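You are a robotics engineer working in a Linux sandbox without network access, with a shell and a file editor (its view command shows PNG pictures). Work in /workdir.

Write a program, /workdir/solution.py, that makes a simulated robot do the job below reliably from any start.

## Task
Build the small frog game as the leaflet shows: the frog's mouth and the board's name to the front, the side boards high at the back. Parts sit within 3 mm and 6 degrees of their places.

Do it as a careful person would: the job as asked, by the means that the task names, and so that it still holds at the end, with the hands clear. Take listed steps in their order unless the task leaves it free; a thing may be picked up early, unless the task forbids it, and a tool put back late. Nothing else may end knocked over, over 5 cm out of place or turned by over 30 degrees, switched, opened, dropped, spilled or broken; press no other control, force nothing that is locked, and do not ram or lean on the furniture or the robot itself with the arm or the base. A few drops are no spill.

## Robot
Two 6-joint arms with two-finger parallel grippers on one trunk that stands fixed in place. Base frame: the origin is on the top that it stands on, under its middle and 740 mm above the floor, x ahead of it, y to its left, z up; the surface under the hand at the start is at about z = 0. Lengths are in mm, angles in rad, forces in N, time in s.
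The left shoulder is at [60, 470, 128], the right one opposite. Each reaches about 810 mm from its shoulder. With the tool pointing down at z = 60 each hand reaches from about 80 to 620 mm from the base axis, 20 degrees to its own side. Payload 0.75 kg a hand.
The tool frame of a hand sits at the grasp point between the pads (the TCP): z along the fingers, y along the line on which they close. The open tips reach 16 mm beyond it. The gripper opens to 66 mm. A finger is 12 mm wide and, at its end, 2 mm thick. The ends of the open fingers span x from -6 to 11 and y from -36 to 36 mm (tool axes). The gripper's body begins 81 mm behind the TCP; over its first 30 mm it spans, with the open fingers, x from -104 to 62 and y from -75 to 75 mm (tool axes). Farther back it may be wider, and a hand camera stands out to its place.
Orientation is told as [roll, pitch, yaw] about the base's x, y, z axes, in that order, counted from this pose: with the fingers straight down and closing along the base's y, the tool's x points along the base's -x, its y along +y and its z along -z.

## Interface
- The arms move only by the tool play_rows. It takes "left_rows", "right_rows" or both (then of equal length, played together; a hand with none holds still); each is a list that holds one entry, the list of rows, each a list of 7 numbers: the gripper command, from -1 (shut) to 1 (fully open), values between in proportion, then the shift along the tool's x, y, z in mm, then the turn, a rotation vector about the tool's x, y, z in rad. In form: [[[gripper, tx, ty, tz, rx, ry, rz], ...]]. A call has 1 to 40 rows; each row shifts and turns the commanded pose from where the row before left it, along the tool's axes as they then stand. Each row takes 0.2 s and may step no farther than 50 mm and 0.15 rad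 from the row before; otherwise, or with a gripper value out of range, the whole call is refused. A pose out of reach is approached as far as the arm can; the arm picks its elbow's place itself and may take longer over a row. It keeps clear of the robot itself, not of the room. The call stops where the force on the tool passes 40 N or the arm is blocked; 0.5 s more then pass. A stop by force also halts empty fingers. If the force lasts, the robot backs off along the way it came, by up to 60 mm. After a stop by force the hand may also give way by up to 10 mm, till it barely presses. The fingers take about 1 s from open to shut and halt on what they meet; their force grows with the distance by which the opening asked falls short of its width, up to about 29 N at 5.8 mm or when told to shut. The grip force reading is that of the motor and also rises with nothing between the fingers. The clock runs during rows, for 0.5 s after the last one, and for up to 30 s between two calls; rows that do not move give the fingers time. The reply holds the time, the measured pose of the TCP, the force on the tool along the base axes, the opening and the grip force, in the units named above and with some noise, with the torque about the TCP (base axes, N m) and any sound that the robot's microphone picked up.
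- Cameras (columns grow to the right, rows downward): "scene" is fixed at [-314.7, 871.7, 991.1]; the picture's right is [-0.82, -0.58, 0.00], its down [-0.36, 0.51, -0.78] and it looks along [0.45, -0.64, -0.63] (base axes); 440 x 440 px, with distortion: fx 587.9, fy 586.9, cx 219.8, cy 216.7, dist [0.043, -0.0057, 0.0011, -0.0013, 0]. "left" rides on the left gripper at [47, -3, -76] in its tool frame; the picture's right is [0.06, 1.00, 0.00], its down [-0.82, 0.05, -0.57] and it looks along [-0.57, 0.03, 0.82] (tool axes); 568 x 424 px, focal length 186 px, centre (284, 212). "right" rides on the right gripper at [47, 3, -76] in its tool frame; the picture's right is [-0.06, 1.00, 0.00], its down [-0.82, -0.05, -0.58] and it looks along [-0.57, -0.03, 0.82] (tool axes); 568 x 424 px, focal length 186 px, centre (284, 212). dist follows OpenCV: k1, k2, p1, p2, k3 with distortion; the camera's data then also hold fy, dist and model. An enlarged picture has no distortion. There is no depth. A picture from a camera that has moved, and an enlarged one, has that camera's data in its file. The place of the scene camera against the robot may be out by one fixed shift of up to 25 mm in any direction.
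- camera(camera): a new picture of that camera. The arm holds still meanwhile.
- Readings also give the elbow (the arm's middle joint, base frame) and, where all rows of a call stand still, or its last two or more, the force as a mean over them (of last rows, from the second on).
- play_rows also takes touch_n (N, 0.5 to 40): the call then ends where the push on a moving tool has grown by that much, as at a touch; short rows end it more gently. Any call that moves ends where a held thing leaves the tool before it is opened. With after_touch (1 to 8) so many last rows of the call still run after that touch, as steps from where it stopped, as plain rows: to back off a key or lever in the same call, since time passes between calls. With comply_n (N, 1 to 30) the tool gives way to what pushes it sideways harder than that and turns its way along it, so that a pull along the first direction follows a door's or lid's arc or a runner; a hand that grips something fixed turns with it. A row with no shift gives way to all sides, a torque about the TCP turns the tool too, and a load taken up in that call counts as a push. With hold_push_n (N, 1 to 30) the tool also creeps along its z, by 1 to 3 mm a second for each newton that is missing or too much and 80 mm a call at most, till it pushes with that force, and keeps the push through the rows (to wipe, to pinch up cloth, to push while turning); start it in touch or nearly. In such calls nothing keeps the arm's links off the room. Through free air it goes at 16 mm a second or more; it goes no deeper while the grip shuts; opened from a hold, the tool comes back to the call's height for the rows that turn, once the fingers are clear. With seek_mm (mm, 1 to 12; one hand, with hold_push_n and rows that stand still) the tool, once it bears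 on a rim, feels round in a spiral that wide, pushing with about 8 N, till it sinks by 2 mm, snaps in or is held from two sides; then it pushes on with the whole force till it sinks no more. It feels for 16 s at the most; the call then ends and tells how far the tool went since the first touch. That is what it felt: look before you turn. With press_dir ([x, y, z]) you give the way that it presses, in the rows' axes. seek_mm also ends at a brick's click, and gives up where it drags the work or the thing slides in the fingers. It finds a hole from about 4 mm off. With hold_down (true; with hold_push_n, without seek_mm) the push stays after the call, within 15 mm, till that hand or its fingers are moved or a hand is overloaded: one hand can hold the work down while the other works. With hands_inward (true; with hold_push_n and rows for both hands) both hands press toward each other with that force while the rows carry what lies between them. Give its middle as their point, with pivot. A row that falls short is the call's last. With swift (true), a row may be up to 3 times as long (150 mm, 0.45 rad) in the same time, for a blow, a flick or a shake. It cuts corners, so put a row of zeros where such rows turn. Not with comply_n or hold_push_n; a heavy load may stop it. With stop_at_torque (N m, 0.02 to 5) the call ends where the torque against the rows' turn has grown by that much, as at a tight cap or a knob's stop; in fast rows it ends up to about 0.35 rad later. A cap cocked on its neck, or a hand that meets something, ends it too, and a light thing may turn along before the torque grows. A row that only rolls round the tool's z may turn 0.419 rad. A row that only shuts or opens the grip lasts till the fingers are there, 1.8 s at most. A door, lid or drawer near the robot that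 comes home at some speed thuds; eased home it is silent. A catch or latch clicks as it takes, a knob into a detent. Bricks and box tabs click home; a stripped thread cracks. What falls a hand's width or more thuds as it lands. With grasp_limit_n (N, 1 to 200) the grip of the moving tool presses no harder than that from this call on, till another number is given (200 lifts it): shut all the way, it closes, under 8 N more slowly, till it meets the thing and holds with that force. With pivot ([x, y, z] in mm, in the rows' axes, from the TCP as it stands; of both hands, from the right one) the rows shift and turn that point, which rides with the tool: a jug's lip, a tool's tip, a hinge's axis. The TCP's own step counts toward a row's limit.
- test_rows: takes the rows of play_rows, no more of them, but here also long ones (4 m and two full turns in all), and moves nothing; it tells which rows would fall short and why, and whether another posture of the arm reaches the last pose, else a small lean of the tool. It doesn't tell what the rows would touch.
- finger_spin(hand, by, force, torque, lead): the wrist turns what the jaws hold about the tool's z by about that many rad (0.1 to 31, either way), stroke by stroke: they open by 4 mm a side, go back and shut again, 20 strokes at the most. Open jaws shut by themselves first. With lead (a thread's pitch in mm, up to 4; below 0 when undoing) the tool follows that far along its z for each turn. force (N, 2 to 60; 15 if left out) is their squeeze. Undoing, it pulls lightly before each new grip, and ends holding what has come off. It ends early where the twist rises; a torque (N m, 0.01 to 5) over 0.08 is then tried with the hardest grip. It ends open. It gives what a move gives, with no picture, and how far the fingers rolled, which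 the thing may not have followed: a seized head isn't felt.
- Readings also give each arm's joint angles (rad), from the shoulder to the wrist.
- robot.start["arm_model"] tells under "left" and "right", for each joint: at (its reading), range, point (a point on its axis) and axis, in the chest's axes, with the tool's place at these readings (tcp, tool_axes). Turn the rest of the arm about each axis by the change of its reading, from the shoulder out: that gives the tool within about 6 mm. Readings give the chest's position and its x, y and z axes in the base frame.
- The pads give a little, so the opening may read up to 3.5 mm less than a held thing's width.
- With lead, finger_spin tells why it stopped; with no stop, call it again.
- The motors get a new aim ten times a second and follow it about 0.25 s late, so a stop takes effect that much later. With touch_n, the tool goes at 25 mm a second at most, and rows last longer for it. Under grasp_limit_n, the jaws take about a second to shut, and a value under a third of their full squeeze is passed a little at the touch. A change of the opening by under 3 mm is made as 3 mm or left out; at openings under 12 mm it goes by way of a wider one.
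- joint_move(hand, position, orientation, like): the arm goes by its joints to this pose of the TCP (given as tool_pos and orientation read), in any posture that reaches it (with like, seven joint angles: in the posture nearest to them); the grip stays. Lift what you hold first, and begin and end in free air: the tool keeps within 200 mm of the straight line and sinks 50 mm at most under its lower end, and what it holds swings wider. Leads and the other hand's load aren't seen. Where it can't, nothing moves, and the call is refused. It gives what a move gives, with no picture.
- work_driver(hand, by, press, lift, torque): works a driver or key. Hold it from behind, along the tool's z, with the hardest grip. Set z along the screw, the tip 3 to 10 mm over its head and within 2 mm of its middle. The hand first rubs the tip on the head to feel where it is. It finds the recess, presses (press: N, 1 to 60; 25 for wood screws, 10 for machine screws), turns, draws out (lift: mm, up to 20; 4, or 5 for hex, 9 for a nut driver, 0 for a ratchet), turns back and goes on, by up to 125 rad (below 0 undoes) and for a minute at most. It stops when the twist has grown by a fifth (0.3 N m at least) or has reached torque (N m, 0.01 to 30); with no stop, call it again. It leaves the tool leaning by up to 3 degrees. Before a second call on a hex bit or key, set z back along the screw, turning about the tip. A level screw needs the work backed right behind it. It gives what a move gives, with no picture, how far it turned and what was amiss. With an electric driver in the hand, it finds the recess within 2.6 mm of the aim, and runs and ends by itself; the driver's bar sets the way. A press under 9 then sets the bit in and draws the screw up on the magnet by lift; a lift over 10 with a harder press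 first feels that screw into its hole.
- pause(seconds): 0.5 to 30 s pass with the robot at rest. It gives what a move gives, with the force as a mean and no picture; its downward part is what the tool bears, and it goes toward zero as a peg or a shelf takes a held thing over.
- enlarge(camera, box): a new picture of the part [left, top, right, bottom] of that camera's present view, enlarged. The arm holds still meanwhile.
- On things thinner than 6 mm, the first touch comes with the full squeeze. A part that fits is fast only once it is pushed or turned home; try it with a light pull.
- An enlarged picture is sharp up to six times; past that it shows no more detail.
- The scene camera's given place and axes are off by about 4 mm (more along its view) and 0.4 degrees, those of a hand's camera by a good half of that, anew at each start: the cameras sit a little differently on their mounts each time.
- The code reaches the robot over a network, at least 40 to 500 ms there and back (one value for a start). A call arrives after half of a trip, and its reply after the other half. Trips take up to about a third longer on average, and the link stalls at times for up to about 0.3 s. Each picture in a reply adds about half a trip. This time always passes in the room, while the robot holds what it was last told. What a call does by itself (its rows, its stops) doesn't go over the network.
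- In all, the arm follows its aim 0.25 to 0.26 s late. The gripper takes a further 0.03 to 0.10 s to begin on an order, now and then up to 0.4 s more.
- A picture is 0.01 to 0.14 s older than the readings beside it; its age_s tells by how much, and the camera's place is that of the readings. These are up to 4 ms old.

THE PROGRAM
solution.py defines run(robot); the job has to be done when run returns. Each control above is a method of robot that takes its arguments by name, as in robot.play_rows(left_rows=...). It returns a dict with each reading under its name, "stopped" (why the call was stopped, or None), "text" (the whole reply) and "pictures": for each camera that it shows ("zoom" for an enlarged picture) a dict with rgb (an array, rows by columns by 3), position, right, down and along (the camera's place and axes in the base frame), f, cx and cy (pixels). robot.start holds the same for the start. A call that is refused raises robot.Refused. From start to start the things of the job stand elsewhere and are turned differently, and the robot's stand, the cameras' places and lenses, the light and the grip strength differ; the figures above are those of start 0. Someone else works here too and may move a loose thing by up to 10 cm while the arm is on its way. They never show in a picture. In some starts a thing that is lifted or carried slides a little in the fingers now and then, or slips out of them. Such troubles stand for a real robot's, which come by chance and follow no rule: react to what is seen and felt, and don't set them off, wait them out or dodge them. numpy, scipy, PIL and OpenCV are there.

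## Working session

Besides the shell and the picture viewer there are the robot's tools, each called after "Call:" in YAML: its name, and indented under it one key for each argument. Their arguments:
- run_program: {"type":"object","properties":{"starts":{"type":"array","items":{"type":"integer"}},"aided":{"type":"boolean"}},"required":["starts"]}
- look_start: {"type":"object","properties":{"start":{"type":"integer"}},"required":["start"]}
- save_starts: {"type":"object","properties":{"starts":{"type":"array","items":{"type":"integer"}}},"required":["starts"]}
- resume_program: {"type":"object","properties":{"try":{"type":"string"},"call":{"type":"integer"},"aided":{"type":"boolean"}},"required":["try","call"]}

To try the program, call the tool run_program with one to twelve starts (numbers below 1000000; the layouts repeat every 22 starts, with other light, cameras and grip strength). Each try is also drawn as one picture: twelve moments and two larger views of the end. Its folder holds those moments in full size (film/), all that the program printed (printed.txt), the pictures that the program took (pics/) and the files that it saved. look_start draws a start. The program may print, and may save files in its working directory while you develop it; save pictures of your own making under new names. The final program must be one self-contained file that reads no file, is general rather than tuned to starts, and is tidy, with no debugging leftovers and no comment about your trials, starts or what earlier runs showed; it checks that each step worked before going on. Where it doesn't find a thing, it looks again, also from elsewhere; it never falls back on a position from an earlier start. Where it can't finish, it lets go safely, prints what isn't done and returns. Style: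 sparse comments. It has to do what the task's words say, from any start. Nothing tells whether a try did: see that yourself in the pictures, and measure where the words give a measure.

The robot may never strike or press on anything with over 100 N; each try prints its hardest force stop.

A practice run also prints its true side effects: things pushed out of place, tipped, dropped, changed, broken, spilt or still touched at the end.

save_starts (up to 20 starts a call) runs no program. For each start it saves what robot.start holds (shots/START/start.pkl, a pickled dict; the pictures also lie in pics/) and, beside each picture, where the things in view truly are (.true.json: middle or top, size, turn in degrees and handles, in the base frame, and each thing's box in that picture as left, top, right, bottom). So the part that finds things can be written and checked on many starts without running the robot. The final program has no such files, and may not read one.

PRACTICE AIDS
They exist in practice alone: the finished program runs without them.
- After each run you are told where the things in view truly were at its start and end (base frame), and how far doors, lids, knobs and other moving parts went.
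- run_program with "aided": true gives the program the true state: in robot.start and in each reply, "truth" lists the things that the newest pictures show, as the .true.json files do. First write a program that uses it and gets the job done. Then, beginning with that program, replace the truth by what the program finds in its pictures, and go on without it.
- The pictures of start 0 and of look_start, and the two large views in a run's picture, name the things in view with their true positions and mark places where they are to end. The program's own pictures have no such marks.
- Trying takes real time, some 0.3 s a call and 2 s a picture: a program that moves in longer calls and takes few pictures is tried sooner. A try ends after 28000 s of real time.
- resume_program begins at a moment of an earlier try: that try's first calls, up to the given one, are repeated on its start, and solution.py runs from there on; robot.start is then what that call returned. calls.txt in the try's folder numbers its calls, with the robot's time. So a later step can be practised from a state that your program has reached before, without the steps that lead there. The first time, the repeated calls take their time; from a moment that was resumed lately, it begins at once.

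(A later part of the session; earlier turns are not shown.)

```bash
cd /workdir && cat src/c_models.py src/d_vision.py
```

```text
# ------------------------------------------------------------------- parts
# Each part's origin is the middle of its underside; the box's is the middle of its top, its front toward -y.

BOX_TOP = 70.0
HOLES = [(s * 92, y) for s in (1, -1) for y in (75, 15, -60)] + [(0, 80), (0, -65)]
CORNERS = [(sx * 143, sy * 118) for sy in (1, -1) for sx in (1, -1)]
PINS = [(s * x, y) for s in (1, -1) for x, y in ((31, 12), (39, -65), (66, -60), (118, -60))]
FINGER_MIDDLE = 2.5
# A tint weighs a pixel's lightness, redness and yellowness; the two figures are where it begins and is full.
GREEN, RED = ((0, -1, 0), 0.13, 0.3), ((0, 1, 0), 0.28, 0.48)
YELLOW, BLACK = ((0, 0.5, 1), 0.15, 0.4), ((-1, 0, -1), 0.3, 0.7)


class Grasp:
    """The tool's pose T in a part's frame, the part's width there and the opening to come with."""

    def __init__(self, T, width, opening, cost=0.0):
        self.T, self.width, self.opening, self.cost = T, width, opening, cost


class Kind:
    """shape is fitted to pictures, bulk is kept clear of; depth is how far above its seat the part engages,
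    and play is the axis about which the seat lets it turn."""

    def __init__(self, name, shape, bulk=None, tint=None, turns=1, depth=0.0, holds=(), tip=0.0, play=np.zeros(3)):
        self.name, self.shape, self.tint, self.turns, self.depth, self.play = name, shape, tint, turns, depth, play
        self.rests = [np.eye(4)]
        self.bulk = Shape(shape.solids if bulk is None else bulk, spacing=9)
        self.ends = np.array([(x, 0, 0) for x in (shape.corners[:, 0].min(), shape.corners[:, 0].max())])
        self.grasps = []
        palm = Room([(PALM, np.eye(4))])
        for (place, width, opening, cost), flip, tilt in itertools.product(holds, (0, np.pi), TILTS):
            T = place @ flat(0, 0, 0, flip) @ pose(turn(EY * tilt) @ DOWN) @ flat(-FINGER_MIDDLE, 0, -tip)
            if palm.clearance(self.bulk, inverse(T), table=False) > 6:
                self.grasps.append(Grasp(T, width, opening, cost + (tilt / (30 * DEG)) ** 2))


TILTS = np.array([0, 15, -15, 28, -28, 40, -40]) * DEG
PALM_SOLIDS = [block((-34, 34), (-75, 75), (-77, -112)), block((-34, 34), (-34, 34), (-112, -230)),
               block((-114, -34), (-28, 28), (-96, -146)), block((34, 64), (-12, 12), (-80, -95))]
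PALM = Shape(PALM_SOLIDS, spacing=14)
LINK = Shape([block((-32, 32), (-32, 32), (-25, 310))], spacing=25)
FOOT = Shape([drum(0, 0, (0, 22), 102), drum(0, 0, (22, 80), 70), drum(0, 0, (80, 175), 55)], spacing=20)
KEEP_OUT = Shape([drum(0, 0, (0, 84), 114, 24)], spacing=12)
POLE = Shape([drum(0, 0, (0, 38), 52), drum(0, 0, (38, 80), 37),
              np.vstack([ring(0, 0, 70, 21, 8), ring(-175, 0, 570, 21, 8)])], spacing=20)
BEYOND = Shape([block((150, 1200), (580, 1200), (0, 900))], spacing=2000)


@functools.cache
def hand(width):
    finger = np.vstack([block((-4, 10), (0, 2.5), (16,)), block((-29, 27), (2, 25), (-60, -77))])
    knuckle = np.vstack([block((0, 22), (2, 20), (-40,)), block((0, 33), (2, 25), (-52, -70))])
    return Shape([(s + (0, width / 2, 0)) * (1, side, 1) for s in (finger, knuckle) for side in (1, -1)]
                 + PALM_SOLIDS, spacing=12)


def make_box():
    tenon = np.vstack([block((-4.8, 4.8), (-4.8, 4.8), (0, 16)), block((-3.8, 3.8), (-3.8, 3.8), (18,))])
    tenons = [tenon + (x, y, 0) for x, y in CORNERS]
    top = Shape([block((-160.1, 160.1), (-135.1, 135.1), (-10, 0))] + tenons,
                [(x, y, 0, 16.7, 10) for x, y in HOLES], spacing=5, pale=True)
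    pins = [drum(x, y, (0, 8), 3, 4) for x, y in PINS]
    return Kind("box", top, [block((-160, 160), (-135, 135), (-BOX_TOP, 0))] + tenons + pins)


def make_frog():
    plate = block((-39, 39), (-24, 24), (0, 5.8))
    tongue = drum(0, 0, (34, 34.2), 1, 20) * (15.5, 13.9, 1) + (0, -16.8, 0)
    solids = [plate, egg((0, 2, 23.7), (20.1, 25.2, 17.2), -0.49), tongue,
              egg((0, -17.9, 30), (18.4, 16, 5)), egg((0, -8.8, 47), (19.1, 18.8, 6.4), -0.73)]
    for s in (1, -1):
        solids += [egg((s * 11, -6.8, 55.1), (5, 5, 5)), egg((s * 18.1, 10.8, 14.6), (6.5, 13.9, 10.3), -0.32)]
    body = np.vstack([block((-24, 24), (-22, 26), (6, 24)), block((-19, 19), (-34,), (30,)),
                      block((-17, 17), (-25, 0), (61,))])
    return Kind("frog", Shape(solids, [(s * 31, 0, 5.8, 3.6, 5.8) for s in (1, -1)]), [plate, body], GREEN,
                depth=11.5, holds=[(flat(0, -11, 17, np.pi / 2), 38, 66, 0)], tip=12)


def make_stand():
    plate = block((-46, 46), (-23, 23), (0, 5.8))
    upright = [block((25.1, 30.9), (-10.9, 10.9), (5, 29.4))]
    for s in (1, -1):
        upright.append(np.vstack([block((25.1, 30.9), (s * 3.75, s * 10.9), (29.4, 38.2)),
                                  block((25.1, 30.9), (s * 7, s * 10.9), (42.7,))]))
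    holes = [(0, 0, 5.8, 17.1, 5.8), (39, 0, 5.8, 3.6, 5.8), (-39, 0, 5.8, 3.6, 5.8)]
    return Kind("mill stand", Shape([plate] + around(upright, 2), holes),
                [plate] + around([block((25, 31), (-11, 11), (5, 43))], 2), BLACK,
                turns=2, depth=11.5, holds=[(flat(s * 28, 0, z, np.pi / 2), 6, 30, cost) for s in (1, -1) for z, cost in ((28, 0), (36, 2))])


def make_wheel():
    axle = drum(0, 0, (-35.7, 35.7), 2.9, 14)[:, [2, 0, 1]] + (0, 0, 15)
    paddles = block((-22.9, 22.9), (-19.9, 19.9), (-1.1, 1.1))
    shape = Shape([axle] + [apply(pose(turn(EX * s * np.pi / 4), (0, 0, 15)), paddles) for s in (1, -1)])
    return Kind("paddle wheel", shape, [block((-23, 23), (-15, 15), (0, 30)), block((-36, 36), (-3, 3), (12, 18))],
                YELLOW, turns=2, depth=25, holds=[(flat(0, 0, 22), 30, 52, 0), (flat(0, 0, 11), 30, 44, -4)], play=EX)


def make_bridge():
    a = np.linspace(0, np.pi, 13)
    arch = [slab([(r * np.cos(t), 18 + r * np.sin(t)) for t in a[i:i + 2] for r in (17.6, 20.5)], 9) for i in range(12)]
    leg = [block((17.6, 20.5), (-9, 9), (0, 18)), block((17.6, 33), (-9, 9), (0, 5.8))]
    shape = Shape(arch + around(leg, 2), [(s * 26, 0, 5.8, 3.6, 5.8) for s in (1, -1)])
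    hoop = slab([(s * x, z) for s in (1, -1) for x, z in ((20.5, 0), (20.5, 27), (9, 38.5))], 9)
    return Kind("bridge", shape, [block((-33, 33), (-9, 9), (0, 6)), hoop], BLACK,
                turns=2, depth=11.5, holds=[(flat(0, 0, z), 18, 42, cost) for z, cost in ((28, 0), (36, 2))])


def make_post():
    pillar = np.vstack([block((3.7, 13), (3.7, 13), (0, 66)), block((5.7, 13), (5.7, 13), (70,))])
    core = np.vstack([block((-8, 8), (-8, 8), (0, 66)), block((-6, 6), (-6, 6), (70,))])
    holds = [(flat(0, 0, 0, a) @ flat(x, 0, z), 26, 50, cost) for a in (0, np.pi / 2)
             for x, z, cost in ((0, 44, 0), (0, 56, 1.5), (15, 70, 25), (-15, 70, 25))]
    return Kind("post", Shape(around([pillar], 4) + [core]), [block((-13, 13), (-13, 13), (0, 70))], YELLOW,
                turns=4, depth=18, holds=holds, play=EZ)


def make_board(name, tint, top, balance, coarse=1):
    xs, zs = np.transpose(top)
    foot = [(xs[0], 0), (xs[-1], 0)]
    holds = [(flat(balance + d, 0, np.interp(balance + d, xs, zs) - deep), 6, 30, (d / 45) ** 2 + cost)
             for d in (0, 30, -30, 55, -55, 80, -80) for deep, cost in ((23, 0), (12, 2))]
    return Kind(name, Shape([slab(foot + top, 2.9)], spacing=np.array([4, 4, 1.6])), [slab(foot + top[::coarse], 3)], tint,
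                depth=70, holds=holds)


BOX, FROG, STAND, WHEEL, BRIDGE, POST = make_box(), make_frog(), make_stand(), make_wheel(), make_bridge(), make_post()
NAME = make_board("name board", GREEN, [(134 * u, 108 - 41.5 * u * u) for u in np.linspace(-1, 1, 25)], 0, coarse=4)
SIDE = make_board("side board", RED, [(-109, 35.5), (80, 67.7), (109, 67.7)], 12)
BOARDS = (NAME, SIDE)
MARKS = Shape([drum(x, y, (-1, 0), 20) for x, y in HOLES] + [drum(x, y, (0, 20), 9) for x, y in CORNERS], spacing=40)
HOLDER = Kind("board holder", Shape([block((-60, 60), (-62, 62), (0, 20))], spacing=4))
LEAFLET = Kind("leaflet", Shape([np.array([(x, y, z) for x in (-210, 210)
                                           for y, z in ((-96, 0), (38, 265), (96, 0))])], spacing=12))

# The leaflet's steps, each with its seats in the box's frame.
STEPS = [(FROG, [flat(0, 12)]), (STAND, [flat(0, -65)]), (WHEEL, [flat(0, -65, 17.3)]),
         (BRIDGE, [flat(x, -60) for x in (92, -92)]), (POST, [flat(x, y) for x, y in CORNERS]),
         (NAME, [flat(0, 118)]), (SIDE, [flat(x, 0, 0, np.pi / 2) for x in (143, -143)])]

# ------------------------------------------------------------------ vision

PAD = 28
TONES = np.float32([[1 / 3, 2, 0.75], [1 / 3, -2, 0.75], [1 / 3, 0, -1.5]])
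HUES = np.float32([[1 / 3, 1, 0], [1 / 3, -1, 1], [1 / 3, 0, -1]])


class View:
    """A picture with its focal length, its centre and its camera's pose T; with a tint, only its edges count."""

    def __init__(self, rgb, f, centre, T, tint=None):
        self.rgb, self.f, self.centre, self.T, self.tint = rgb, f, centre, T, tint
        self.size = np.array(rgb.shape[1::-1])
        self.soft = cv2.GaussianBlur(rgb.astype(np.float32), (0, 0), 0.7) + 14
        self.tones = np.log(self.soft) @ TONES
        self.gate = np.ones(rgb.shape[:2], np.float32) if tint is None else cv2.dilate(self.likeness(tint), np.ones((5, 5)))
        self.maps = {}

    @staticmethod
    def of(picture):
        axes = np.array([picture["right"], picture["down"], picture["along"]]).T
        return View(np.asarray(picture["rgb"]), picture["f"], np.array([picture["cx"], picture["cy"]]) - 0.5,
                    pose(turn(turn_vector(axes)), picture["position"]))

    def hues(self):
        """Lightness and yellowness against the surroundings, and redness against grey wood."""
        hues = np.log(self.soft) @ HUES
        small = np.clip((cv2.resize(hues, (71, 53), interpolation=cv2.INTER_AREA) + (-2, 0, 1)) * 64, 0, 255)
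        ground = cv2.resize(cv2.medianBlur(small.astype(np.uint8), 19), tuple(self.size)) / 64 - (-2, 0, 1)
        return (hues - ground * (1, 0, 1) - (0, 0.17, 0)).astype(np.float32)

    def likeness(self, tint):
        weights, low, high = tint
        return np.clip((self.hues @ np.float32(weights) - low) / (high - low), 0, 1)

    def fill(self, kind, T, others):
        """How much of what shows of the part at T has its tint."""
        inside = self.silhouette(kind.shape, T) > 0
        pixels = np.argwhere(inside)[::7, ::-1]
        depth = apply(inverse(self.T) @ T, kind.shape.middle)[2] - min(kind.shape.radius, 30)
        u, v = pixels[self.sees(self.T[:3, 3] + self.rays(pixels) * depth, others)].T
        return self.likeness(kind.tint)[v, u].sum() / (len(u) + 1)

    def of_kind(self, kind):
        if kind in BOARDS and kind not in self.maps:
            self.maps[kind] = View(self.rgb, self.f, self.centre, self.T, kind.tint)
        return self.maps.get(kind, self)

    def coarse(self, point, grain):
        """The picture shrunk till a pixel is about that many mm wide at the point."""
        n = int(np.clip(grain * self.f / np.linalg.norm(point - self.T[:3, 3]), 1, 4))
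        w, h = self.size // n
        rgb = cv2.resize(self.rgb[:h * n, :w * n], (w, h), interpolation=cv2.INTER_AREA)
        return self if n == 1 else View(rgb, self.f / n, (self.centre + 0.5) / n - 0.5, self.T, self.tint)

    def project(self, points):
        P = apply(inverse(self.T), points)
        z = np.maximum(P[..., 2:], 1e-3)
        return P[..., :2] / z * self.f + self.centre

    def rays(self, pixels):
        xy = (np.asarray(pixels, float) - self.centre) / self.f
        return np.concatenate([xy, np.ones_like(xy[..., :1])], axis=-1) @ self.T[:3, :3].T

    def onto(self, pixels, z):
        d = self.rays(pixels)
        return self.T[:3, 3] + d * (z - self.T[2, 3]) / np.minimum(d[..., 2:], -1e-3)

    def inside(self, pixels, border=2):
        return ((pixels > border) & (pixels < self.size - 1 - border)).all(axis=-1)

    def sees(self, points, others, border=2):
        ok = self.inside(self.project(points), border)
        for shape, T, margin in others:
            back, index = inverse(T), np.flatnonzero(ok)
            if len(index):
                ok[index] = ~shape.hides(apply(back, points[index]), apply(back, self.T[:3, 3]), margin)
        return ok

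    def edge_maps(self, cell):
        """Edge strength in eight directions, on a grid of that many pixels."""
        if cell not in self.maps:
            small = cv2.resize(self.tones, None, fx=1 / cell, fy=1 / cell, interpolation=cv2.INTER_AREA)
            gx, gy = (cv2.Sobel(small, cv2.CV_32F, *d) / 4 for d in ((1, 0), (0, 1)))
            across = [np.linalg.norm(gx * np.cos(a) + gy * np.sin(a), axis=2) for a in np.arange(8) * np.pi / 8]
            clear = [np.maximum(across[k] - across[k - 4], 0) for k in range(8)]
            gate = cv2.resize(self.gate, None, fx=1 / cell, fy=1 / cell, interpolation=cv2.INTER_AREA)
            self.maps[cell] = [np.pad(cv2.GaussianBlur(gate * c / (c + 0.15), (0, 0), 0.8), PAD) for c in clear]
        return self.maps[cell]

    def silhouette(self, shape, T):
        mask = np.zeros(self.size[::-1], np.uint8)
        for solid in shape.solids:
            if apply(inverse(self.T) @ T, solid)[:, 2].min() > 1:
                uv = np.clip(self.project(apply(T, solid)), -20000, 20000)
                cv2.fillConvexPoly(mask, cv2.convexHull(np.round(uv * 8).astype(np.int32)), 1, shift=3)
        return mask


def sample(image, pixels):
    uv = np.ascontiguousarray(pixels, np.float32)
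    return cv2.remap(image, uv[..., 0], uv[..., 1], cv2.INTER_LINEAR, borderMode=cv2.BORDER_REPLICATE)


def visible_edges(view, shape, T, others=()):
    """Indices of the edge samples in plain sight. others: (shape, pose, margin) of what may hide them."""
    eye = apply(inverse(T), view.T[:3, 3])
    sight = unit(eye - shape.P)
    f1, f2 = np.sum(sight * shape.n1, axis=1), np.sum(sight * shape.n2, axis=1)
    ok = (-f1 * f2 > shape.depth / shape.bore * (1 - f2 ** 2)) | (shape.sharp & (np.minimum(f1, f2) > 0.1))
    ok &= view.inside(view.project(apply(T, shape.P))) & (np.abs(np.sum(sight * shape.tangent, axis=1)) < 0.97)
    index = np.flatnonzero(ok)
    P = shape.P + sight * (shape.depth / np.maximum(np.abs(f2), 0.05))[:, None]
    for other, where, margin in [(shape, T, -0.15), *others]:
        if len(index):
            local = inverse(where) @ T
            index = index[~other.hides(apply(local, P[index]), apply(local, eye), margin)]
    return index


def edge_frames(view, shape, T, index):
    P = shape.P[index]
    uv = view.project(apply(T, P))
    along = unit(view.project(apply(T, P + 0.1 * shape.tangent[index])) - uv)
    normal = along[:, ::-1] * [1, -1]
    outward = view.project(apply(T, P + 0.1 * (shape.n1[index] + shape.n2[index]))) - uv
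    return uv, along, np.where(np.sum(normal * outward, axis=1, keepdims=True) < 0, -normal, normal)


def edge_profiles(view, uv, along, normal, reach, pale):
    """The colour change across each edge and its scatter along it, at offsets of -reach to reach pixels."""
    line = uv[:, None] + normal[:, None] * np.arange(-reach - 1, reach + 2)[None, :, None]
    rgb = np.array([sample(view.soft, line + along[:, None] * s) for s in (-2.4, -1.2, 0, 1.2, 2.4)])
    change = ((rgb[:, :, 2:] - rgb[:, :, :-2]) / rgb.mean(axis=(0, 2), keepdims=True)) @ TONES
    strength = np.linalg.norm(change.mean(axis=0), axis=2) * sample(view.gate, line[:, 1:-1])
    if pale:
        strength *= np.clip(2 - 10 * change.mean(axis=0) @ (1, 1, 0), 0, 1)
    return strength, np.sqrt(change.var(axis=0).sum(axis=2))


def find_edges(view, uv, along, normal, reach, pale=False):
    strength, scatter = edge_profiles(view, uv, along, normal, reach + 1, pale)
    mid, low, high = strength[:, 1:-1], strength[:, :-2], strength[:, 2:]
    grain = np.median(scatter, axis=1, keepdims=True)
    clear = np.maximum(mid - 0.02 - grain - 0.5 * scatter[:, 1:-1], 0)
    offsets = np.arange(-reach, reach + 1)
    merit = np.where((mid >= low) & (mid > high), clear / (clear + 0.2), 0) * np.exp(-0.7 * (offsets / reach) ** 2)
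    rows, best = np.arange(len(uv)), merit.argmax(axis=1)
    a, b, c = low[rows, best], mid[rows, best], high[rows, best]
    offset = offsets[best] + np.clip(0.5 * (a - c) / np.minimum(a - 2 * b + c, -1e-6), -0.5, 0.5)
    return offset, np.where(merit[rows, best] > 0, np.minimum(clear[rows, best] / 0.1, 1), 0)


class Fit:
    """A pose, the share of the visible edge samples that were found there, their count and the covariance."""

    def __init__(self, T, share=0.0, count=0, cov=None):
        self.T, self.share, self.count, self.cov = T, share, count, cov
        self.merit = share * count ** 0.3


def refine(views, shape, T, doubt, others, reaches, prior):
    """Moves the shape till its edges lie on those of the pictures; doubt is the prior's covariance."""
    weight = np.linalg.inv(doubt)
    for reach in reaches:
        found = []
        for view, hiding in zip(views, others):
            index = visible_edges(view, shape, T, hiding)
            if len(index):
                uv, along, normal = edge_frames(view, shape, T, index)
                offset, trust = find_edges(view, uv, along, normal, reach, shape.pale)
                found.append((view, shape.P[index], normal, uv + normal * offset[:, None], trust))
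        if not found:
            return Fit(T)
        for scale in reach * np.array([0.6, 0.4, 0.3, 0.25]):
            H, g, good, count = weight.copy(), weight @ difference(T, prior), 0, 0
            for view, P, normal, goal, trust in found:
                C = inverse(view.T) @ T
                Q = apply(C, P)
                xy = Q[:, :2] / Q[:, 2:]
                error = np.sum((goal - view.centre - xy * view.f) * normal, axis=1)
                pull = np.column_stack([normal, -np.sum(normal * xy, axis=1)]) * view.f / Q[:, 2:] @ C[:3, :3]
                J = np.hstack([pull, np.cross(P, pull)])
                w = trust / (1 + (error / scale) ** 2 / 2) ** 2 / (2 * scale) ** 2
                H += J.T @ (J * w[:, None])
                g += J.T @ (w * error)
                good += np.sum(np.minimum(2 * trust, 1) * (np.abs(error) < 1.2))
                count += len(P)
            T = T @ step(np.linalg.solve(H, g))
    return Fit(T, good / count, count, np.linalg.inv(H))


def best_shifts(view, shape, T, others, reach, keep=3):
    """The shifts in the picture, of up to reach pixels, that lay most of the shape's edges on edges."""
    index = visible_edges(view, shape, T, others)
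    if len(index) < 10:
        return []
    index = index[::1 + len(index) // 200]
    uv, _, normal = edge_frames(view, shape, T, index)
    cell = max(1, round(reach / 16))
    maps = view.edge_maps(cell)
    n = int(np.ceil(reach / cell))
    turns = np.round(np.arctan2(normal[:, 1], normal[:, 0]) / np.pi * 8).astype(int) % 8
    score = np.zeros((2 * n + 1, 2 * n + 1), np.float32)
    for (u, v), k in zip(np.round((uv + 0.5) / cell - 0.5).astype(int) + PAD, turns):
        score += maps[k][v - n:v + n + 1, u - n:u + n + 1]
    peaks = np.argwhere(score >= cv2.dilate(score, np.ones((5, 5))))
    peaks = sorted(peaks, key=lambda p: -score[tuple(p)])[:keep]
    return [(score[tuple(p)] / (len(uv) + 15), uv.mean(axis=0), (p[::-1] - n) * cell) for p in peaks]


def search(views, shape, guesses, doubt, others, reach, keep=4, grain=0.7):
    """Tries each guess at shifts of up to reach mm in the first view, and refines the best, coarsely at first."""
    middle = apply(guesses[0], shape.middle)
    rough = [view.coarse(middle, grain) for view in views]
    eye, trials = rough[0].T[:3, 3], []
    pixels = max(3, reach * rough[0].f / np.linalg.norm(middle - eye))
    for T in guesses:
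        for score, uv, shift in best_shifts(rough[0], shape, T, others[0], pixels):
            R = turn(np.cross(unit(rough[0].rays(uv)), unit(rough[0].rays(uv + shift))))
            trials.append((score, pose(R, eye - R @ eye) @ T, T))
    trials.sort(key=lambda t: -t[0])
    fits = [(refine(rough, shape, T, doubt, others, (6, 4, 3, 2), prior), prior) for _, T, prior in trials[:keep]]
    fits.sort(key=lambda f: -f[0].merit)
    fits = [refine(views, shape, fit.T, doubt, others, (3, 2, 2), prior) for fit, prior in fits[:1 + keep // 3]]
    return max(fits, key=lambda f: f.merit, default=Fit(guesses[0]))
```

```bash
cd /workdir && cat src/e_arm.py
```

```text
# -------------------------------------------------------------------- arms

UPPER_ARM, ELBOW_BEND, FOREARM, HAND = 305.85, 0.1959, 300.0, 199.8
JOINT_LOW = np.array([-2.95, -1.7, 0.42, -2.9, 0.15, -2.95])
JOINT_HIGH = np.array([2.95, 1.17, 3.0, 2.9, 2.13, 2.95])
FULL_OPEN = 66.0


class Trouble(Exception):
    pass


class Stopped(Trouble):
    pass


def links(shoulder, q):
    R = turn(EZ * q[0])
    upper = pose(R @ turn(EY * (q[1] + ELBOW_BEND)), shoulder)
    return upper, pose(R @ turn(EY * (q[1] + q[2])), apply(upper, EZ * UPPER_ARM))


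def forward(shoulder, q):
    fore = links(shoulder, q)[1]
    R = fore[:3, :3] @ turn(EZ * q[3]) @ turn(EY * q[4]) @ turn(EZ * q[5])
    return pose(R, apply(fore, EZ * FOREARM) + R[:, 2] * HAND)


def joints(shoulder, T):
    """The joint angles for a pose of the tool; past its reach the arm is stretched."""
    w = T[:3, 3] - T[:3, 2] * HAND - shoulder
    c = min(max((w @ w - UPPER_ARM ** 2 - FOREARM ** 2) / (2 * UPPER_ARM * FOREARM), -1), 1)
    bend = np.arccos(c)
    lift = np.arctan2(np.hypot(w[0], w[1]), w[2]) - np.arctan2(FOREARM * np.sin(bend), UPPER_ARM + FOREARM * c)
    swing = np.arctan2(w[1], w[0])
    M = (turn(EZ * swing) @ turn(EY * (lift + bend))).T @ T[:3, :3]
    return np.array([swing, lift - ELBOW_BEND, bend + ELBOW_BEND, np.arctan2(M[1, 2], M[0, 2]),
                     np.arctan2(np.hypot(M[0, 2], M[1, 2]), M[2, 2]), np.arctan2(M[2, 1], -M[2, 0])])


def shortfall(reply):
    return max(map(float, re.findall(r"short by (\d+)", reply["text"])), default=0)


def eased(n):
    t = np.arange(1, n + 1) / n
    return t if n < 4 else 0.5 * t + 0.25 * (1 - np.cos(np.pi * t))


def line(A, B, pace):
    d = difference(A, B)
    n = int(max(np.linalg.norm(d[:3]) / pace, np.linalg.norm(d[3:]) / 0.06)) + 1
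    return [A @ step(d * t) for t in eased(n)]


class Friction:
    """Tracks, for each joint, how far the command must lead: a sag plus a play in the direction of travel."""

    def __init__(self):
        self.state = np.array([[0, 0, 10, 0, -15, 0], [5, 11, 5, 2, 2, 4]]).T * 1e-3
        self.cov = np.array([spread(10e-3, 0.2 * play) for play in self.state[:, 1]])
        self.noise = np.array([1.2, 1.5, 2.5, 2.5, 3.5, 2]) * 1e-3

    def lead(self, way):
        return self.state[:, 0] + self.state[:, 1] * way

    def unsettle(self, amount):
        self.cov[:, 0, 0] += amount ** 2

    def learn(self, lead, way):
        if np.abs(lead).max() > 0.12:
            return
        for j in np.flatnonzero(way):
            h = np.array([1, way[j]])
            gain = self.cov[j] @ h / (h @ self.cov[j] @ h + self.noise[j] ** 2)
            self.state[j] += gain * (lead[j] - h @ self.state[j])
            self.cov[j] -= np.outer(gain, h @ self.cov[j])
        self.state = np.clip(self.state, (-0.08, 0), (0.08, 0.025))


class Arm:
    """An arm and its camera. Its poses are true ones: the readings, corrected by what calibration has found."""

    # Joint offsets, the camera's seat, the shoulder's seat, the bending of shoulder and elbow, and a local rest.
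    UNKNOWN = np.array([0.02] * 3 + [0.04] * 3 + [1.8] * 3 + [0.004] * 3 + [2] * 3 + [0.004] * 4
                       + [0.45] * 3 + [0.002] * 3)

    def __init__(self, robot, side):
        self.robot, self.side = robot, side
        start = robot.start
        self.shoulder = np.add(start["chest position"], start["arm_model"][side]["point"][1])
        self.keep_out = Room([(KEEP_OUT, flat(*self.shoulder[:2]))])
        self.error = np.zeros(len(self.UNKNOWN))
        self.friction = Friction()
        self.opening = FULL_OPEN
        self.take(start)
        self.first_view = View.of(start["pictures"][side])
        self.mount = inverse(self.read) @ self.first_view.T
        self.command = pose(DOWN, self.read[:3, 3])
        self.home = pose(DOWN, (*(self.shoulder[:2] + (230, 0)), 270))

    def take(self, reply):
        R = Rotation.from_euler("xyz", reply[self.side + "_orientation"]).as_matrix() @ DOWN
        self.read = pose(R, reply[self.side + "_tool_pos"])
        self.width = reply[self.side + "_grip_width"]

    @property
    def q(self):
        return joints(self.shoulder, self.read)

    @property
    def T(self):
        return self.true_pose(self.q, self.error)

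    def true_pose(self, q, error):
        upper, fore = np.sin(q[1] + ELBOW_BEND), np.sin(q[1] + q[2])
        bending = [0, error[17] * (upper + 0.7 * fore), error[18] * fore, 0, 0, 0]
        seat = pose(turn([error[15], error[16], 0]), self.shoulder + error[12:15])
        return seat @ forward(np.zeros(3), q + error[:6] + bending) @ step(error[19:])

    def lens(self, error=None):
        return self.mount @ step((self.error if error is None else error)[6:12])

    def solve(self, T):
        goal = joints(self.shoulder, T)
        q = goal - self.error[:6]
        for _ in range(2):
            q = q + (goal - joints(self.shoulder, self.true_pose(q, self.error)) + np.pi) % (2 * np.pi) - np.pi
        return q

    def slack(self, T):
        """The least room to a joint's end, in rad; negative when out of reach."""
        q = joints(self.shoulder, T)
        return min((q - JOINT_LOW).min(), (JOINT_HIGH - q).min())

    def leeway(self, T, gripper):
        """The hand's distance from the zone round its foot that the robot, going by its readings, keeps it out of."""
        if self.keep_out.clearance(gripper, T, 40, table=False) == 40:
            return 40
        return self.keep_out.clearance(gripper, forward(self.shoulder, self.solve(T)), 40, table=False)

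    def bodies(self, T=None, width=None):
        T = self.T if T is None else T
        upper, fore = links(self.shoulder, joints(self.shoulder, T))
        return [(hand(2 * round((self.width if width is None else width) / 2)), T), (LINK, fore), (LINK, upper)]

    def rows(self, commands):
        rows, last = [], self.command
        grip = float(np.clip(2 * self.opening / FULL_OPEN - 1, -1, 1))
        for T in commands:
            d = difference(last, T)
            n = int(max(np.linalg.norm(d[:3]) / 48, np.linalg.norm(d[3:]) / 0.145)) + 1
            for k in range(n):
                rows.append([grip, *map(float, turn(d[3:] * k / n).T @ d[:3] / n), *map(float, d[3:] / n)])
            last = T
        return rows

    def reaches(self, T):
        """Tells whether the robot's own rule for keeping clear of itself lets the tool go straight to T."""
        rows = self.rows([forward(self.shoulder, self.solve(T))])
        return shortfall(self.robot.test_rows(**{self.side + "_rows": [rows[:40]]})) < 3

    def play(self, commands):
        """Tells whether the last command was in reach."""
        rows = self.rows(commands)
        for i in range(0, len(rows), 40):
            reply = self.robot.play_rows(**{self.side + "_rows": [rows[i:i + 40]]})
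            self.take(reply)
            if reply["stopped"]:
                self.command = self.read
                self.friction.unsettle(0.01)
                raise Stopped(reply["stopped"])
        self.command = commands[-1]
        return shortfall(reply) < 1

    def follow(self, poses, free=True):
        """Takes the tool through these poses, one a row; free tells that it touches nothing."""
        last = start = self.q
        way, commands = np.zeros(6), []
        for T in poses:
            q = self.solve(T)
            moved = np.abs(q - last) > 0.001
            way, last = np.where(moved, np.sign(q - last), way), np.where(moved, q, last)
            commands.append(forward(self.shoulder, q + self.friction.lead(way)))
        if self.play(commands) and free:
            self.friction.unsettle(0.0012 + 0.008 * min(np.abs(last - start).max(), 1))
            self.friction.learn(joints(self.shoulder, self.command) - self.q, way)

    def line(self, T, pace=12.0, free=True):
        self.follow(line(self.T, T, pace), free)

    def settle(self, T, tolerance, points=((0, 0, 0),), tries=5):
        """Corrects till these points of the tool's frame are that near their places; tells how near they came."""
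        for left in range(tries, -1, -1):
            off = apply(T, points) - apply(self.T, points)
            miss = max(np.hypot(off[:, 0], off[:, 1]).max(), np.abs(off[:, 2]).max() / 2.5,
                       np.abs(difference(self.T, T)[3:]).max() * 50)
            if miss < tolerance or not left:
                return miss
            self.follow(line(self.T, T, 6) + [T])

    def relax(self):
        self.play([forward(self.shoulder, self.q + self.friction.lead(0))] * 2)

    def grip(self, opening):
        self.opening = opening
        self.play([self.command])

    def look(self, box=None):
        if box is None:
            view = View.of(self.robot.camera(camera=self.side)["pictures"][self.side])
        else:
            view = View.of(self.robot.enlarge(camera=self.side, box=[float(v) for v in box])["pictures"]["zoom"])
        self.read = view.T @ inverse(self.mount)
        view.T = self.T @ self.lens()
        return view

    def look_at(self, points, border):
        """A picture enlarged on these points, with a border of that many mm."""
        whole = self.first_view
        P = apply(inverse(self.T @ self.lens()), points)
        depth = np.maximum(P[:, 2:], 20)
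        uv = np.clip(P[:, :2] / depth * whole.f + whole.centre, 0, whole.size)
        part = np.clip(((np.ptp(uv, axis=0) + 2 * border * whole.f / depth.mean()) / whole.size).max(), 1 / 4, 1)
        corner = np.clip((uv.min(0) + uv.max(0) - whole.size * part) / 2, 0, whole.size * (1 - part))
        return self.look() if part > 0.9 else self.look([*corner, *(corner + whole.size * part)])


class Calibration:
    """A Kalman filter over the box's place and both arms' unknowns, fed with sightings of the box."""

    def __init__(self, arms):
        self.columns = {arm: 3 + i * len(Arm.UNKNOWN) + np.arange(len(Arm.UNKNOWN)) for i, arm in enumerate(arms)}
        self.place = np.zeros(3)
        self.cov = spread(1, 1, 1, *np.tile(Arm.UNKNOWN, len(arms)))

    @property
    def T(self):
        return flat(self.place[0], self.place[1], BOX_TOP, self.place[2])

    def forget(self, columns, sigma):
        self.cov[columns], self.cov[:, columns] = 0, 0
        self.cov[np.ix_(columns, columns)] = spread(*sigma)

    def put_box(self, T):
        self.place = np.array([T[0, 3], T[1, 3], yaw_of(T)])
        self.forget([0, 1, 2], (20, 20, 0.1))

    def nudge_box(self):
        self.cov[:3, :3] += spread(0.4, 0.4, 0.002)

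    def leave(self, arm):
        arm.error[-6:] = 0
        self.forget(self.columns[arm][-6:], Arm.UNKNOWN[-6:])

    def linearise(self, arm, seen):
        """The sighting's departure from what is expected, and how that hangs on the unknowns."""
        q = arm.q

        def departure(x):
            camera = arm.true_pose(q, x[3:]) @ arm.lens(x[3:])
            return difference(inverse(camera) @ flat(x[0], x[1], BOX_TOP, x[2]), seen)

        x = np.concatenate([self.place, arm.error])
        off, J = departure(x), np.zeros((6, len(self.cov)))
        for column, dx in zip([0, 1, 2, *self.columns[arm]], np.eye(len(x)) * 1e-5):
            J[:, column] = (off - departure(x + dx)) / 1e-5
        return off, J

    def doubt(self, arm):
        """The covariance of the box's pose as this arm's camera would see it."""
        _, J = self.linearise(arm, inverse(arm.T @ arm.lens()) @ self.T)
        return J @ self.cov @ J.T

    def update(self, arm, seen, cov):
        """seen: the box in the camera's frame. Tells whether it agrees with the earlier sightings."""
        off, J = self.linearise(arm, seen)
        S = J @ self.cov @ J.T + 2 * cov + spread(0.15, 0.15, 0.15, 0.0007, 0.0007, 0.0007)
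        if off @ np.linalg.solve(S, off) > 60:
            return False
        gain = self.cov @ J.T @ np.linalg.inv(S)
        change = gain @ off
        self.cov -= gain @ S @ gain.T
        self.place += change[:3]
        for each, columns in self.columns.items():
            each.error += change[columns]
        return True
```

```bash
cd /workdir && cat src/f_plan.py src/g_sight.py
```

```text
# ---------------------------------------------------------------- planning

APPROACH, HOVER = 70.0, 30.0
AIM = turn(-7 * DEG * EY) @ EZ
WAY_COST = np.array([1.0, 1.0, 1.0, 0.5, 0.5, 0.35])
LOOKS = np.array([turn(EZ * a) @ turn(EY * tilt * DEG) @ turn(EZ * (roll - a)) @ DOWN
                  for tilt, n in ((0, 1), (14, 6), (28, 12), (42, 18), (56, 24), (68, 24))
                  for a in np.arange(n) * 2 * np.pi / n for roll in np.arange(16) * np.pi / 8])


class Thing:
    """Something in the room; it may ride on a carrier, which is an arm or the box."""

    def __init__(self, kind, T=None, carrier=None):
        self.kind, self.seat, self.width = kind, None, 0
        self.put(T, carrier)

    def put(self, T, carrier=None):
        self.carrier = carrier
        self.local = T if carrier is None else inverse(carrier.T) @ T

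    @property
    def T(self):
        return self.local if self.carrier is None else self.carrier.T @ self.local

    def turned(self, angle):
        """Its pose when turned by that much in the play of its seat."""
        return self.T @ pivoted(np.eye(4), turn(self.kind.play * angle), self.kind.shape.middle)

    @property
    def hold(self):
        return Route(0, self.carrier, Grasp(inverse(self.local), self.width, self.width + 12))


class Route:
    """An arm's grasp and the pose that it takes the part to: a seat, a stop on the way, or the taker's hand."""

    def __init__(self, cost, arm, grasp, goal=None, seat=None, taker=None):
        self.cost, self.arm, self.grasp, self.goal, self.seat, self.taker = cost, arm, grasp, goal, seat, taker


def cheapest(routes):
    return min((r for r in routes if r and r.cost < np.inf), key=lambda r: r.cost, default=None)


class Planner:
    """Knows where things are, and finds grasps, stops on the way, viewpoints and free paths."""

    def __init__(self, robot):
        self.arms = [Arm(robot, "left"), Arm(robot, "right")]
        self.box = Calibration(self.arms)
        self.fixed = [(POLE, np.eye(4))] + [(FOOT, flat(*arm.shoulder[:2])) for arm in self.arms]
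        self.body = Room(self.fixed)
        self.things = [Thing(kind) for kind, seats in STEPS for _ in seats] + [Thing(BOX, self.box.T, self.box)]
        self.unseen, self.failures = [], []

    def partner(self, arm):
        return self.arms[arm is self.arms[0]]

    def nearest(self, point):
        return min(self.arms, key=lambda arm: np.linalg.norm(point - arm.shoulder))

    def load(self, arm):
        return next((t for t in self.things if t.carrier is arm), None)

    def known(self, *skip):
        return [t for t in self.things if t.local is not None and t not in skip]

    def room(self, *skip, extra=()):
        sides = [(BEYOND, flat(0, y)) for y in (0, -1780)]
        return Room([*self.fixed, *sides, *((t.kind.bulk, t.T) for t in self.known(*skip)), *self.unseen, *extra])

    @staticmethod
    def clearance(arm, room, T, width, cargo=None):
        """cargo: a shape and its pose in the tool's frame."""
        (gripper, _), (_, fore), (_, upper) = arm.bodies(T, width)
        least = room.clearance(LINK, fore, room.clearance(gripper, T))
        least = min(least, LINK.distance(apply(inverse(upper) @ T, gripper.skin)).min() - 10, arm.leeway(T, gripper))
        if cargo:
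            shape, C = cargo[0], T @ cargo[1]
            own = LINK.distance(apply(inverse(upper) @ C, shape.skin)).min()
            least = min(own, room.clearance(shape, C, least))
        return least

    def strain(self, arm, room, T, opening, rise, strict=True):
        """How awkward it is to come to the tool pose T, and to rise from it; infinite if it can't be done."""
        if T[2, 2] > -0.6:
            return np.inf
        poses = [T, shifted(T, rise * EZ), backed(T, APPROACH), backed(T, APPROACH / 2)]
        slack = min(arm.slack(P) for P in poses[:3])
        if slack < (0.17 if strict else 0.03):
            return np.inf
        least = 30
        for P in poses:
            least = min(least, self.clearance(arm, room, P, opening))
            if least < (3 if strict else 0.5):
                return np.inf
        grazing = max((T @ arm.mount)[2, 2] + 0.7, 0)
        cramped = 50 - self.body.clearance(hand(FULL_OPEN), T, 50, table=False)
        failed = sum(each is arm and near(T, F, 20, 0.2) for each, F in self.failures)
        return (8 * max(0.5 - slack, 0) + 0.15 * max(12 - least, 0) + 6 * (1 + T[2, 2]) + 8 * grazing
                + 0.1 * cramped + 6 * failed)

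    def holds(self, kind, T, room, rise, strict, release=False):
        """The arms and grasps that can hold a part of this kind at T."""
        routes = [Route(g.cost + self.strain(arm, room, T @ g.T, g.width + 12 if release else g.opening, rise, strict),
                        arm, g, T) for arm in self.arms for g in kind.grasps]
        return sorted((r for r in routes if r.cost < np.inf), key=lambda r: r.cost)

    def onward(self, part, seats, holds, strict=True):
        """The best way on from one of these holds: to a seat, else to where another grasp can take over."""
        kind, room = part.kind, self.room(part)
        goals = [(self.box.T @ seat @ flat(0, 0, 0, 2 * np.pi * k / kind.turns), seat)
                 for seat in seats for k in range(kind.turns)]
        rise = kind.depth + HOVER
        routes = [Route(h.cost + self.strain(h.arm, room, goal @ h.grasp.T, h.grasp.width + 12, rise, strict),
                        h.arm, h.grasp, goal, seat) for h in holds for goal, seat in goals]
        best = cheapest(routes)
        if not holds or best and best.cost < 16:
            return best
        takers = sorted((r for goal, _ in goals for r in self.holds(kind, goal, room, rise, strict, True)), key=lambda r: r.cost)
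        return cheapest([best, (self.handover if kind in BOARDS else self.stopover)(part, room, holds, takers, strict)])

    def next_move(self, kind, seats):
        """A loose part and its route to one of these seats, the seat farthest from the parts first."""
        parts = [t for t in self.known() if t.kind is kind and t.seat is None]
        held = {t: [t.hold] for t in parts if t.carrier in self.arms}
        shoulder = self.nearest(np.mean([t.T[:3, 3] for t in parts], axis=0)).shoulder
        for strict in (False,) if held else (True, False):
            holds = held or {t: self.holds(kind, t.T, self.room(t), 30, strict) for t in parts}
            for seat in sorted(seats, key=lambda seat: -np.linalg.norm((self.box.T @ seat)[:3, 3] - shoulder)):
                moves = [(route, t) for t in holds if (route := self.onward(t, [seat], holds[t], strict))]
                if moves:
                    return min(moves, key=lambda move: move[0].cost)
        raise Trouble(f"no way to bring the {kind.name} to its seat")

    def stops(self, part, room):
        """Free poses on the box's top and on the table where the part can stand, those between the arms first."""
        base = part.kind.bulk.corners[part.kind.bulk.corners[:, 2] < 0.1]
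        box = self.box.T
        spots = [apply(box, (x, y, 0)) for x in np.arange(-138, 139, 23) for y in np.arange(-112, 113, 22.4)]
        spots += [np.array([x, y, 0.0]) for x in range(90, 500, 50) for y in range(-400, 401, 50)]
        for spot in sorted(spots, key=lambda p: np.hypot(0.3 * (p[0] - 170), p[1])):
            for yaw in np.arange(12 // part.kind.turns) * np.pi / 6:
                T = flat(*spot, yaw)
                feet = apply(inverse(box) @ T, base)[:, :2]
                if spot[2] and ((np.abs(feet) > (152, 127)).any()
                                or np.linalg.norm(feet[:, None] - HOLES, axis=2).min() < 21):
                    continue
                if room.clearance(part.kind.bulk, shifted(T, 9 * EZ)) > 8:
                    yield [T @ flat(0, 0, 0, 2 * np.pi * k / part.kind.turns) for k in range(part.kind.turns)]

    def stopover(self, part, room, holds, takers, strict):
        routes = []
        for poses in itertools.islice(self.stops(part, room), 400 if holds and takers else 0):
            bring = cheapest(Route(h.cost + self.strain(h.arm, room, T @ h.grasp.T, h.grasp.width + 12, HOVER, strict),
                                   h.arm, h.grasp, T) for h in holds[:8] for T in poses)
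            if bring:
                bring.cost += 10 + min(t.cost + self.strain(t.arm, room, T @ t.grasp.T, t.grasp.opening, 30, strict)
                                       for t in takers[:8] for T in poses)
            if bring and bring.cost < np.inf:
                routes.append(bring)
                if len(routes) > 12:
                    break
        return cheapest(routes)

    def handover(self, part, room, holds, takers, strict):
        places = [flat(x, y, z, s * yaw * DEG) for z in (200, 240) for x in (200, 260, 320) for y in (-60, 0, 60)
                  for yaw in (90, 60, 120) for s in (1, -1)]
        places = [T for T in places if room.clearance(part.kind.bulk, T) > 25]
        pairs = [(h, t) for h in holds for t in takers if h.arm is not t.arm]
        routes = []

        @functools.cache
        def strains(route):
            return np.array([self.strain(route.arm, room, T @ route.grasp.T, 30, 0, strict) for T in places])

        for h, t in sorted(pairs, key=lambda p: p[0].cost + p[1].cost):
            apart = min(Room([(hand(30), backed(h.grasp.T, a))]).clearance(hand(30), backed(t.grasp.T, b), table=False)
                        for a, b in ((0, 0), (0, APPROACH), (APPROACH, 0)))
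            if apart < (25 if strict else 18):
                continue
            for T, cost in zip(places, strains(h) + strains(t)):
                if cost < np.inf and self.clearance(t.arm, Room(h.arm.bodies(T @ h.grasp.T, 30)), T @ t.grasp.T, 30) > 18:
                    routes.append(Route(10 + h.cost + t.cost + cost, h.arm, h.grasp, T, taker=t))
            if len(routes) > 20:
                break
        return cheapest(routes)

    def viewpoint(self, arm, target, distance, wish, subject=None):
        """A free tool pose whose camera has the target in plain sight ahead; wish gives each orientation's cost."""
        partner = self.partner(arm)
        room = self.room(extra=partner.bodies())
        blockers = [(t.kind.bulk, t.T) for t in self.known(subject)] + partner.bodies()[1:]
        now, choices = arm.q, []
        for R, scale in itertools.product(LOOKS, (1, 1.25)):
            T = pose(R, target - R @ (arm.mount[:3, 3] + AIM * distance * scale))
            slack = arm.slack(T)
            if slack > 0.12:
                effort = np.abs(joints(arm.shoulder, T) - now) @ WAY_COST
                choices.append((wish(R) + 0.1 * effort + scale + max(0.4 - slack, 0), T))
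        for _, T in sorted(choices, key=lambda c: c[0]):
            eye = apply(T, arm.mount[:3, 3])
            if not any(shape.hides(apply(inverse(W), [target]), apply(inverse(W), eye), 0)[0] for shape, W in blockers):
                if self.clearance(arm, room, T, FULL_OPEN) > 28:
                    return T
        return None

    def path(self, arm, goal):
        """Tool poses along straight lines in joint space, round the obstacles by way of raised poses."""
        load, shoulder = self.load(arm), arm.shoulder
        cargo = load and (load.kind.bulk, load.local)
        width = max(arm.width, arm.opening)
        room = self.room(load, extra=self.partner(arm).bodies())
        ends = [arm.T, goal]
        leeway = [self.clearance(arm, room, T, width, cargo) - 1.5 for T in ends]
        nodes = [joints(shoulder, T) for T in ends]
        for T in ends:
            inward = unit((shoulder - T[:3, 3]) * (1, 1, 0))
            for up, pull in itertools.product((0, 40, 90, 150, 220), (0, 70, 160, -90)):
                q = joints(shoulder, shifted(T, up * EZ + pull * inward))
                nodes += [np.clip(q, JOINT_LOW + 0.1, JOINT_HIGH - 0.1)] if up or pull else []
        nodes += [np.array([swing, lift, 1.5, 0, 1.6, roll]) for swing in np.linspace(nodes[0][0], nodes[1][0], 3)
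                  for lift in (-0.45, 0) for roll in np.linspace(nodes[0][5], nodes[1][5], 3)]
        nodes = np.array(nodes)

        def stretch(i, j, pace):
            change = nodes[j] - nodes[i]
            length = np.linalg.norm(np.diff([forward(shoulder, nodes[i] + change * t)[:3, 3]
                                             for t in (0, 0.5, 1)], axis=0), axis=1).sum()
            n = int(max(length / pace, np.abs(change).max() * 290 / pace)) + 1
            return [forward(shoulder, nodes[i] + change * t) for t in eased(n)]

        def free(T, wish):
            margin = min(wish, *(gap + wish / 72 * np.linalg.norm(T[:3, 3] - end[:3, 3]) for gap, end in zip(leeway, ends)))
            return self.clearance(arm, room, T, width, cargo) > margin

        for wish in (28, 18, 11, 6)[not load:]:
            cost = np.abs(nodes[:, None] - nodes) @ WAY_COST + 0.25
            cost[:, [i for i in range(2, len(nodes)) if not free(forward(shoulder, nodes[i]), wish)]] = 0
            passed = set()
            for _ in range(150):
                before = dijkstra(cost, indices=0, return_predecessors=True)[1]
                if before[1] < 0:
                    break
                legs = [(before[1], 1)]
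                while legs[0][0]:
                    legs.insert(0, (before[legs[0][0]], legs[0][0]))
                for leg in legs:
                    if leg not in passed and not all(free(T, wish) for T in stretch(*leg, wish)):
                        cost[leg] = 0
                        break
                    passed.add(leg)
                else:
                    return [T for leg in legs for T in stretch(*leg, 24 if load else 32)]
        raise Trouble(f"no free way for the {arm.side} arm")

# ---------------------------------------------------------------- sighting

STANDING = spread(30, 30, 1.5, 0.012, 0.012, 0.3)
FALLEN = spread(30, 30, 4, 0.15, 0.15, 0.3)
SEATED = spread(4, 4, 5, 0.08, 0.08, 0.1)
GROOVED = spread(1, 1, 2, 0.01, 0.03, 0.01)
HELD = spread(8, 1.5, 8, 0.025, 0.12, 0.025)
HALF_TURN = flat(0, 0, 0, np.pi)


def resting(T):
    """The doubt about a part that rests at T, in its own axes."""
    into = adjoint(pose(T[:3, :3].T))
    return into @ (STANDING if lean_of(T) < 0.03 else FALLEN) @ into.T


def shows_face(view, T):
    return abs(unit(apply(inverse(T), view.T[:3, 3]) - (0, 0, 50))[1]) > 0.17


def lettered(view, T, others):
    """The name board's pose, turned round if need be so that the lettering is on its -y face; None if unseen."""
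    eye = apply(inverse(T), view.T[:3, 3])
    face = apply(T, block(np.linspace(-80, 80, 33), [3 * np.sign(eye[1])], np.linspace(52, 74, 12)))
    seen = view.sees(face, others).reshape(33, 12)
    redness = sample(view.hues, view.project(face).reshape(33, 12, 2))[..., 1]
    strokes = np.abs(np.diff(redness, axis=0))[seen[1:] & seen[:-1]]
    if len(strokes) < 180 or not shows_face(view, T):
        return None
    gold = np.percentile(strokes, 70) > -0.17 * np.percentile(redness[seen], 20)
    return T if gold == (eye[1] < 0) else T @ HALF_TURN


class Watcher(Planner):
    """Moves the cameras about and measures the poses of things that are roughly known."""

    def travel(self, arm, goal):
        arm.follow(self.path(arm, goal))
        self.box.leave(arm)
        if np.linalg.norm(difference(arm.T, goal)[:3]) > 25:
            raise Trouble(f"the {arm.side} arm fell short")

    def rest(self, arm):
        if np.linalg.norm(difference(arm.T, arm.home)[:3]) > 30:
            self.travel(arm, arm.home)

    def blockers(self, subject, arm, margin=0):
        """What may hide the subject from this arm's camera, or from any other, with the margin to give it."""
        things = [(t.kind.bulk, t.T, margin + (t.kind not in (BOX, HOLDER))) for t in self.known(subject)]
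        for each in self.arms:
            bodies = each.bodies()
            things += [(*bodies[0], 1)] if each is arm else [(shape, T, margin + 3) for shape, T in bodies]
        return things + [(shape, T, margin + 3) for shape, T in self.fixed]

    def sight_box(self, arm):
        """Measures the box against the arm; returns the picture, or None if the box isn't where it was."""
        view, doubt, T = arm.look(), self.box.doubt(arm), self.box.T
        sigma = np.sqrt(np.diag(doubt))
        guesses = [T]
        if sigma[3:].max() > 0.012:
            guesses = [pivoted(shifted(T, dz * EZ), turn(view.T[:3, 2] * a), view.T[:3, 3])
                       for a in (0, 0.04, -0.04, 0.08, -0.08) for dz in (0, 8, -8)]
        others = self.blockers(next(t for t in self.things if t.kind is BOX), arm)
        fit = search([view], BOX.shape, guesses, 9 * doubt + spread(2, 2, 2, 0.015, 0.015, 0.015), [others],
                     min(8 + 3 * sigma[:3].max(), 65), keep=4 if len(guesses) == 1 else 8, grain=1.5)
        if fit.share < 0.55 or fit.count < 30:
            return None
        seen = inverse(view.T) @ fit.T
        if not self.box.update(arm, seen, fit.cov):
            self.box.put_box(T)
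            if not self.box.update(arm, seen, fit.cov):
                return None
        return View(view.rgb, view.f, view.centre, arm.T @ arm.lens())

    def sight(self, arms, part, rounds, doubt, reach):
        """The best fit from these rounds of guesses; a good one ends the search."""
        shape, best = part.kind.shape, Fit(part.T)
        views = [arm.look_at(apply(part.T, shape.corners), reach + 12).of_kind(part.kind) for arm in arms]
        others = [self.blockers(part, arm) for arm in arms]
        for guesses in rounds:
            fit = search(views, shape, guesses, doubt, others, reach, keep=4 if len(guesses) < 9 else 9)
            best = max(best, fit, key=lambda f: f.merit)
            if best.share > (0.8 if part.kind in BOARDS else 0.68):
                break
        if best.count < 20 or views[0].fill(part.kind, best.T, others[0]) < 0.15:
            return Fit(part.T)
        if part.kind is NAME and best.share > 0.6 and (T := lettered(views[0], best.T, others[0])) is not None:
            best.T = T
        return best

    def sight_standing(self, arm, part):
        rounds = [[pivoted(part.T, turn(EZ * a), part.T[:3, 3]) for a in turns]
                  for turns in ((0, 0.12, -0.12), (0.25, -0.25, 0.4, -0.4))]
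        fit = self.sight([arm], part, rounds, resting(part.T), 16)
        if fit.share > 0.55:
            part.put(fit.T, part.carrier)
        return fit.share > 0.55

    def sight_held(self, watcher, part):
        """Measures the part in the hand; it may have slid between the fingers, or turned about their line."""
        holder, board = part.carrier, part.kind in BOARDS
        pitch = np.clip(4 / part.kind.shape.radius, 0.03, 0.1)
        turns = sorted(pitch * np.arange(-int(0.85 / pitch), int(0.85 / pitch) + 1), key=abs)
        down = holder.T[:3, :3] @ unit(holder.T[2, :3] * (-1, 0, -1))
        rounds = [[shifted(holder.T @ pose(turn(EY * a)) @ part.local, down * slide) for slide in slides for a in turns]
                  for slides in ((0,), (10, 20, 30, -10))]
        rounds += [[T @ HALF_TURN for T in rounds[0]]] if part.kind is SIDE else []
        into = adjoint(inverse(part.local))
        fit = self.sight(list(dict.fromkeys([watcher, holder])), part, rounds, into @ HELD @ into.T, 25 if board else 18)
        seen = fit.share > (0.6 if board else 0.5)
        if seen:
            part.put(fit.T, holder)
        return seen

    def tipped(self, watcher, board):
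        """Tells whether an end of the held board has caught on something and stayed behind."""
        before = board.local
        if self.sight_held(watcher, board) and abs(board.T[2, 0]) > 0.06:
            return True
        board.local = before
        return False

    def face(self, arm, board):
        """Takes the arm's camera to where it sees a board's face, from above the box if it can."""
        T = board.T
        inward = T[:3, 1] * np.sign(T[:3, 1] @ (self.box.T - T)[:3, 3])

        def wish(R):
            across = R @ AIM @ inward
            return 6 * abs(abs(across) - 0.8) + 0.5 * (across > 0) + 3 * (1 - abs(R[:, 1] @ T[:3, 0]))

        goal = self.viewpoint(arm, apply(T, (0, 0, 25)), 270, wish, board)
        if goal is None:
            raise Trouble("no view of the board")
        self.travel(arm, goal)

    def calibrate(self, arm):
        """Sights the box from several sides and with the hand rolled, to learn the arm's errors."""
        side, sightings = np.sign(arm.shoulder[1]), []
        for roll, tilt, distance in ((0.9, 0, 250), (2.2, 0.2, 200), (-0.5, 0.35, 200), (1.2, 0.6, 230)):
            outward = unit((self.box.T[:3, 3] - arm.shoulder) * (1, 1, 0))
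            wish = turn(np.cross(outward, EZ) * tilt) @ turn(-EZ * side * roll) @ DOWN
            target = self.box.T[:3, 3] - 30 * outward
            goal = self.viewpoint(arm, target + 2 * EZ, distance,
                                  lambda R: 3 - np.trace(wish.T @ R) + 4 * max((R @ arm.mount[:3, 2])[2] + 0.7, 0))
            if goal is not None:
                self.travel(arm, goal)
                if view := self.sight_box(arm):
                    sightings.append((view, self.blockers(None, arm)))
        self.rest(arm)
        if len(sightings) < 2:
            raise Trouble(f"the {arm.side} camera doesn't make out the box")
        return sightings
```

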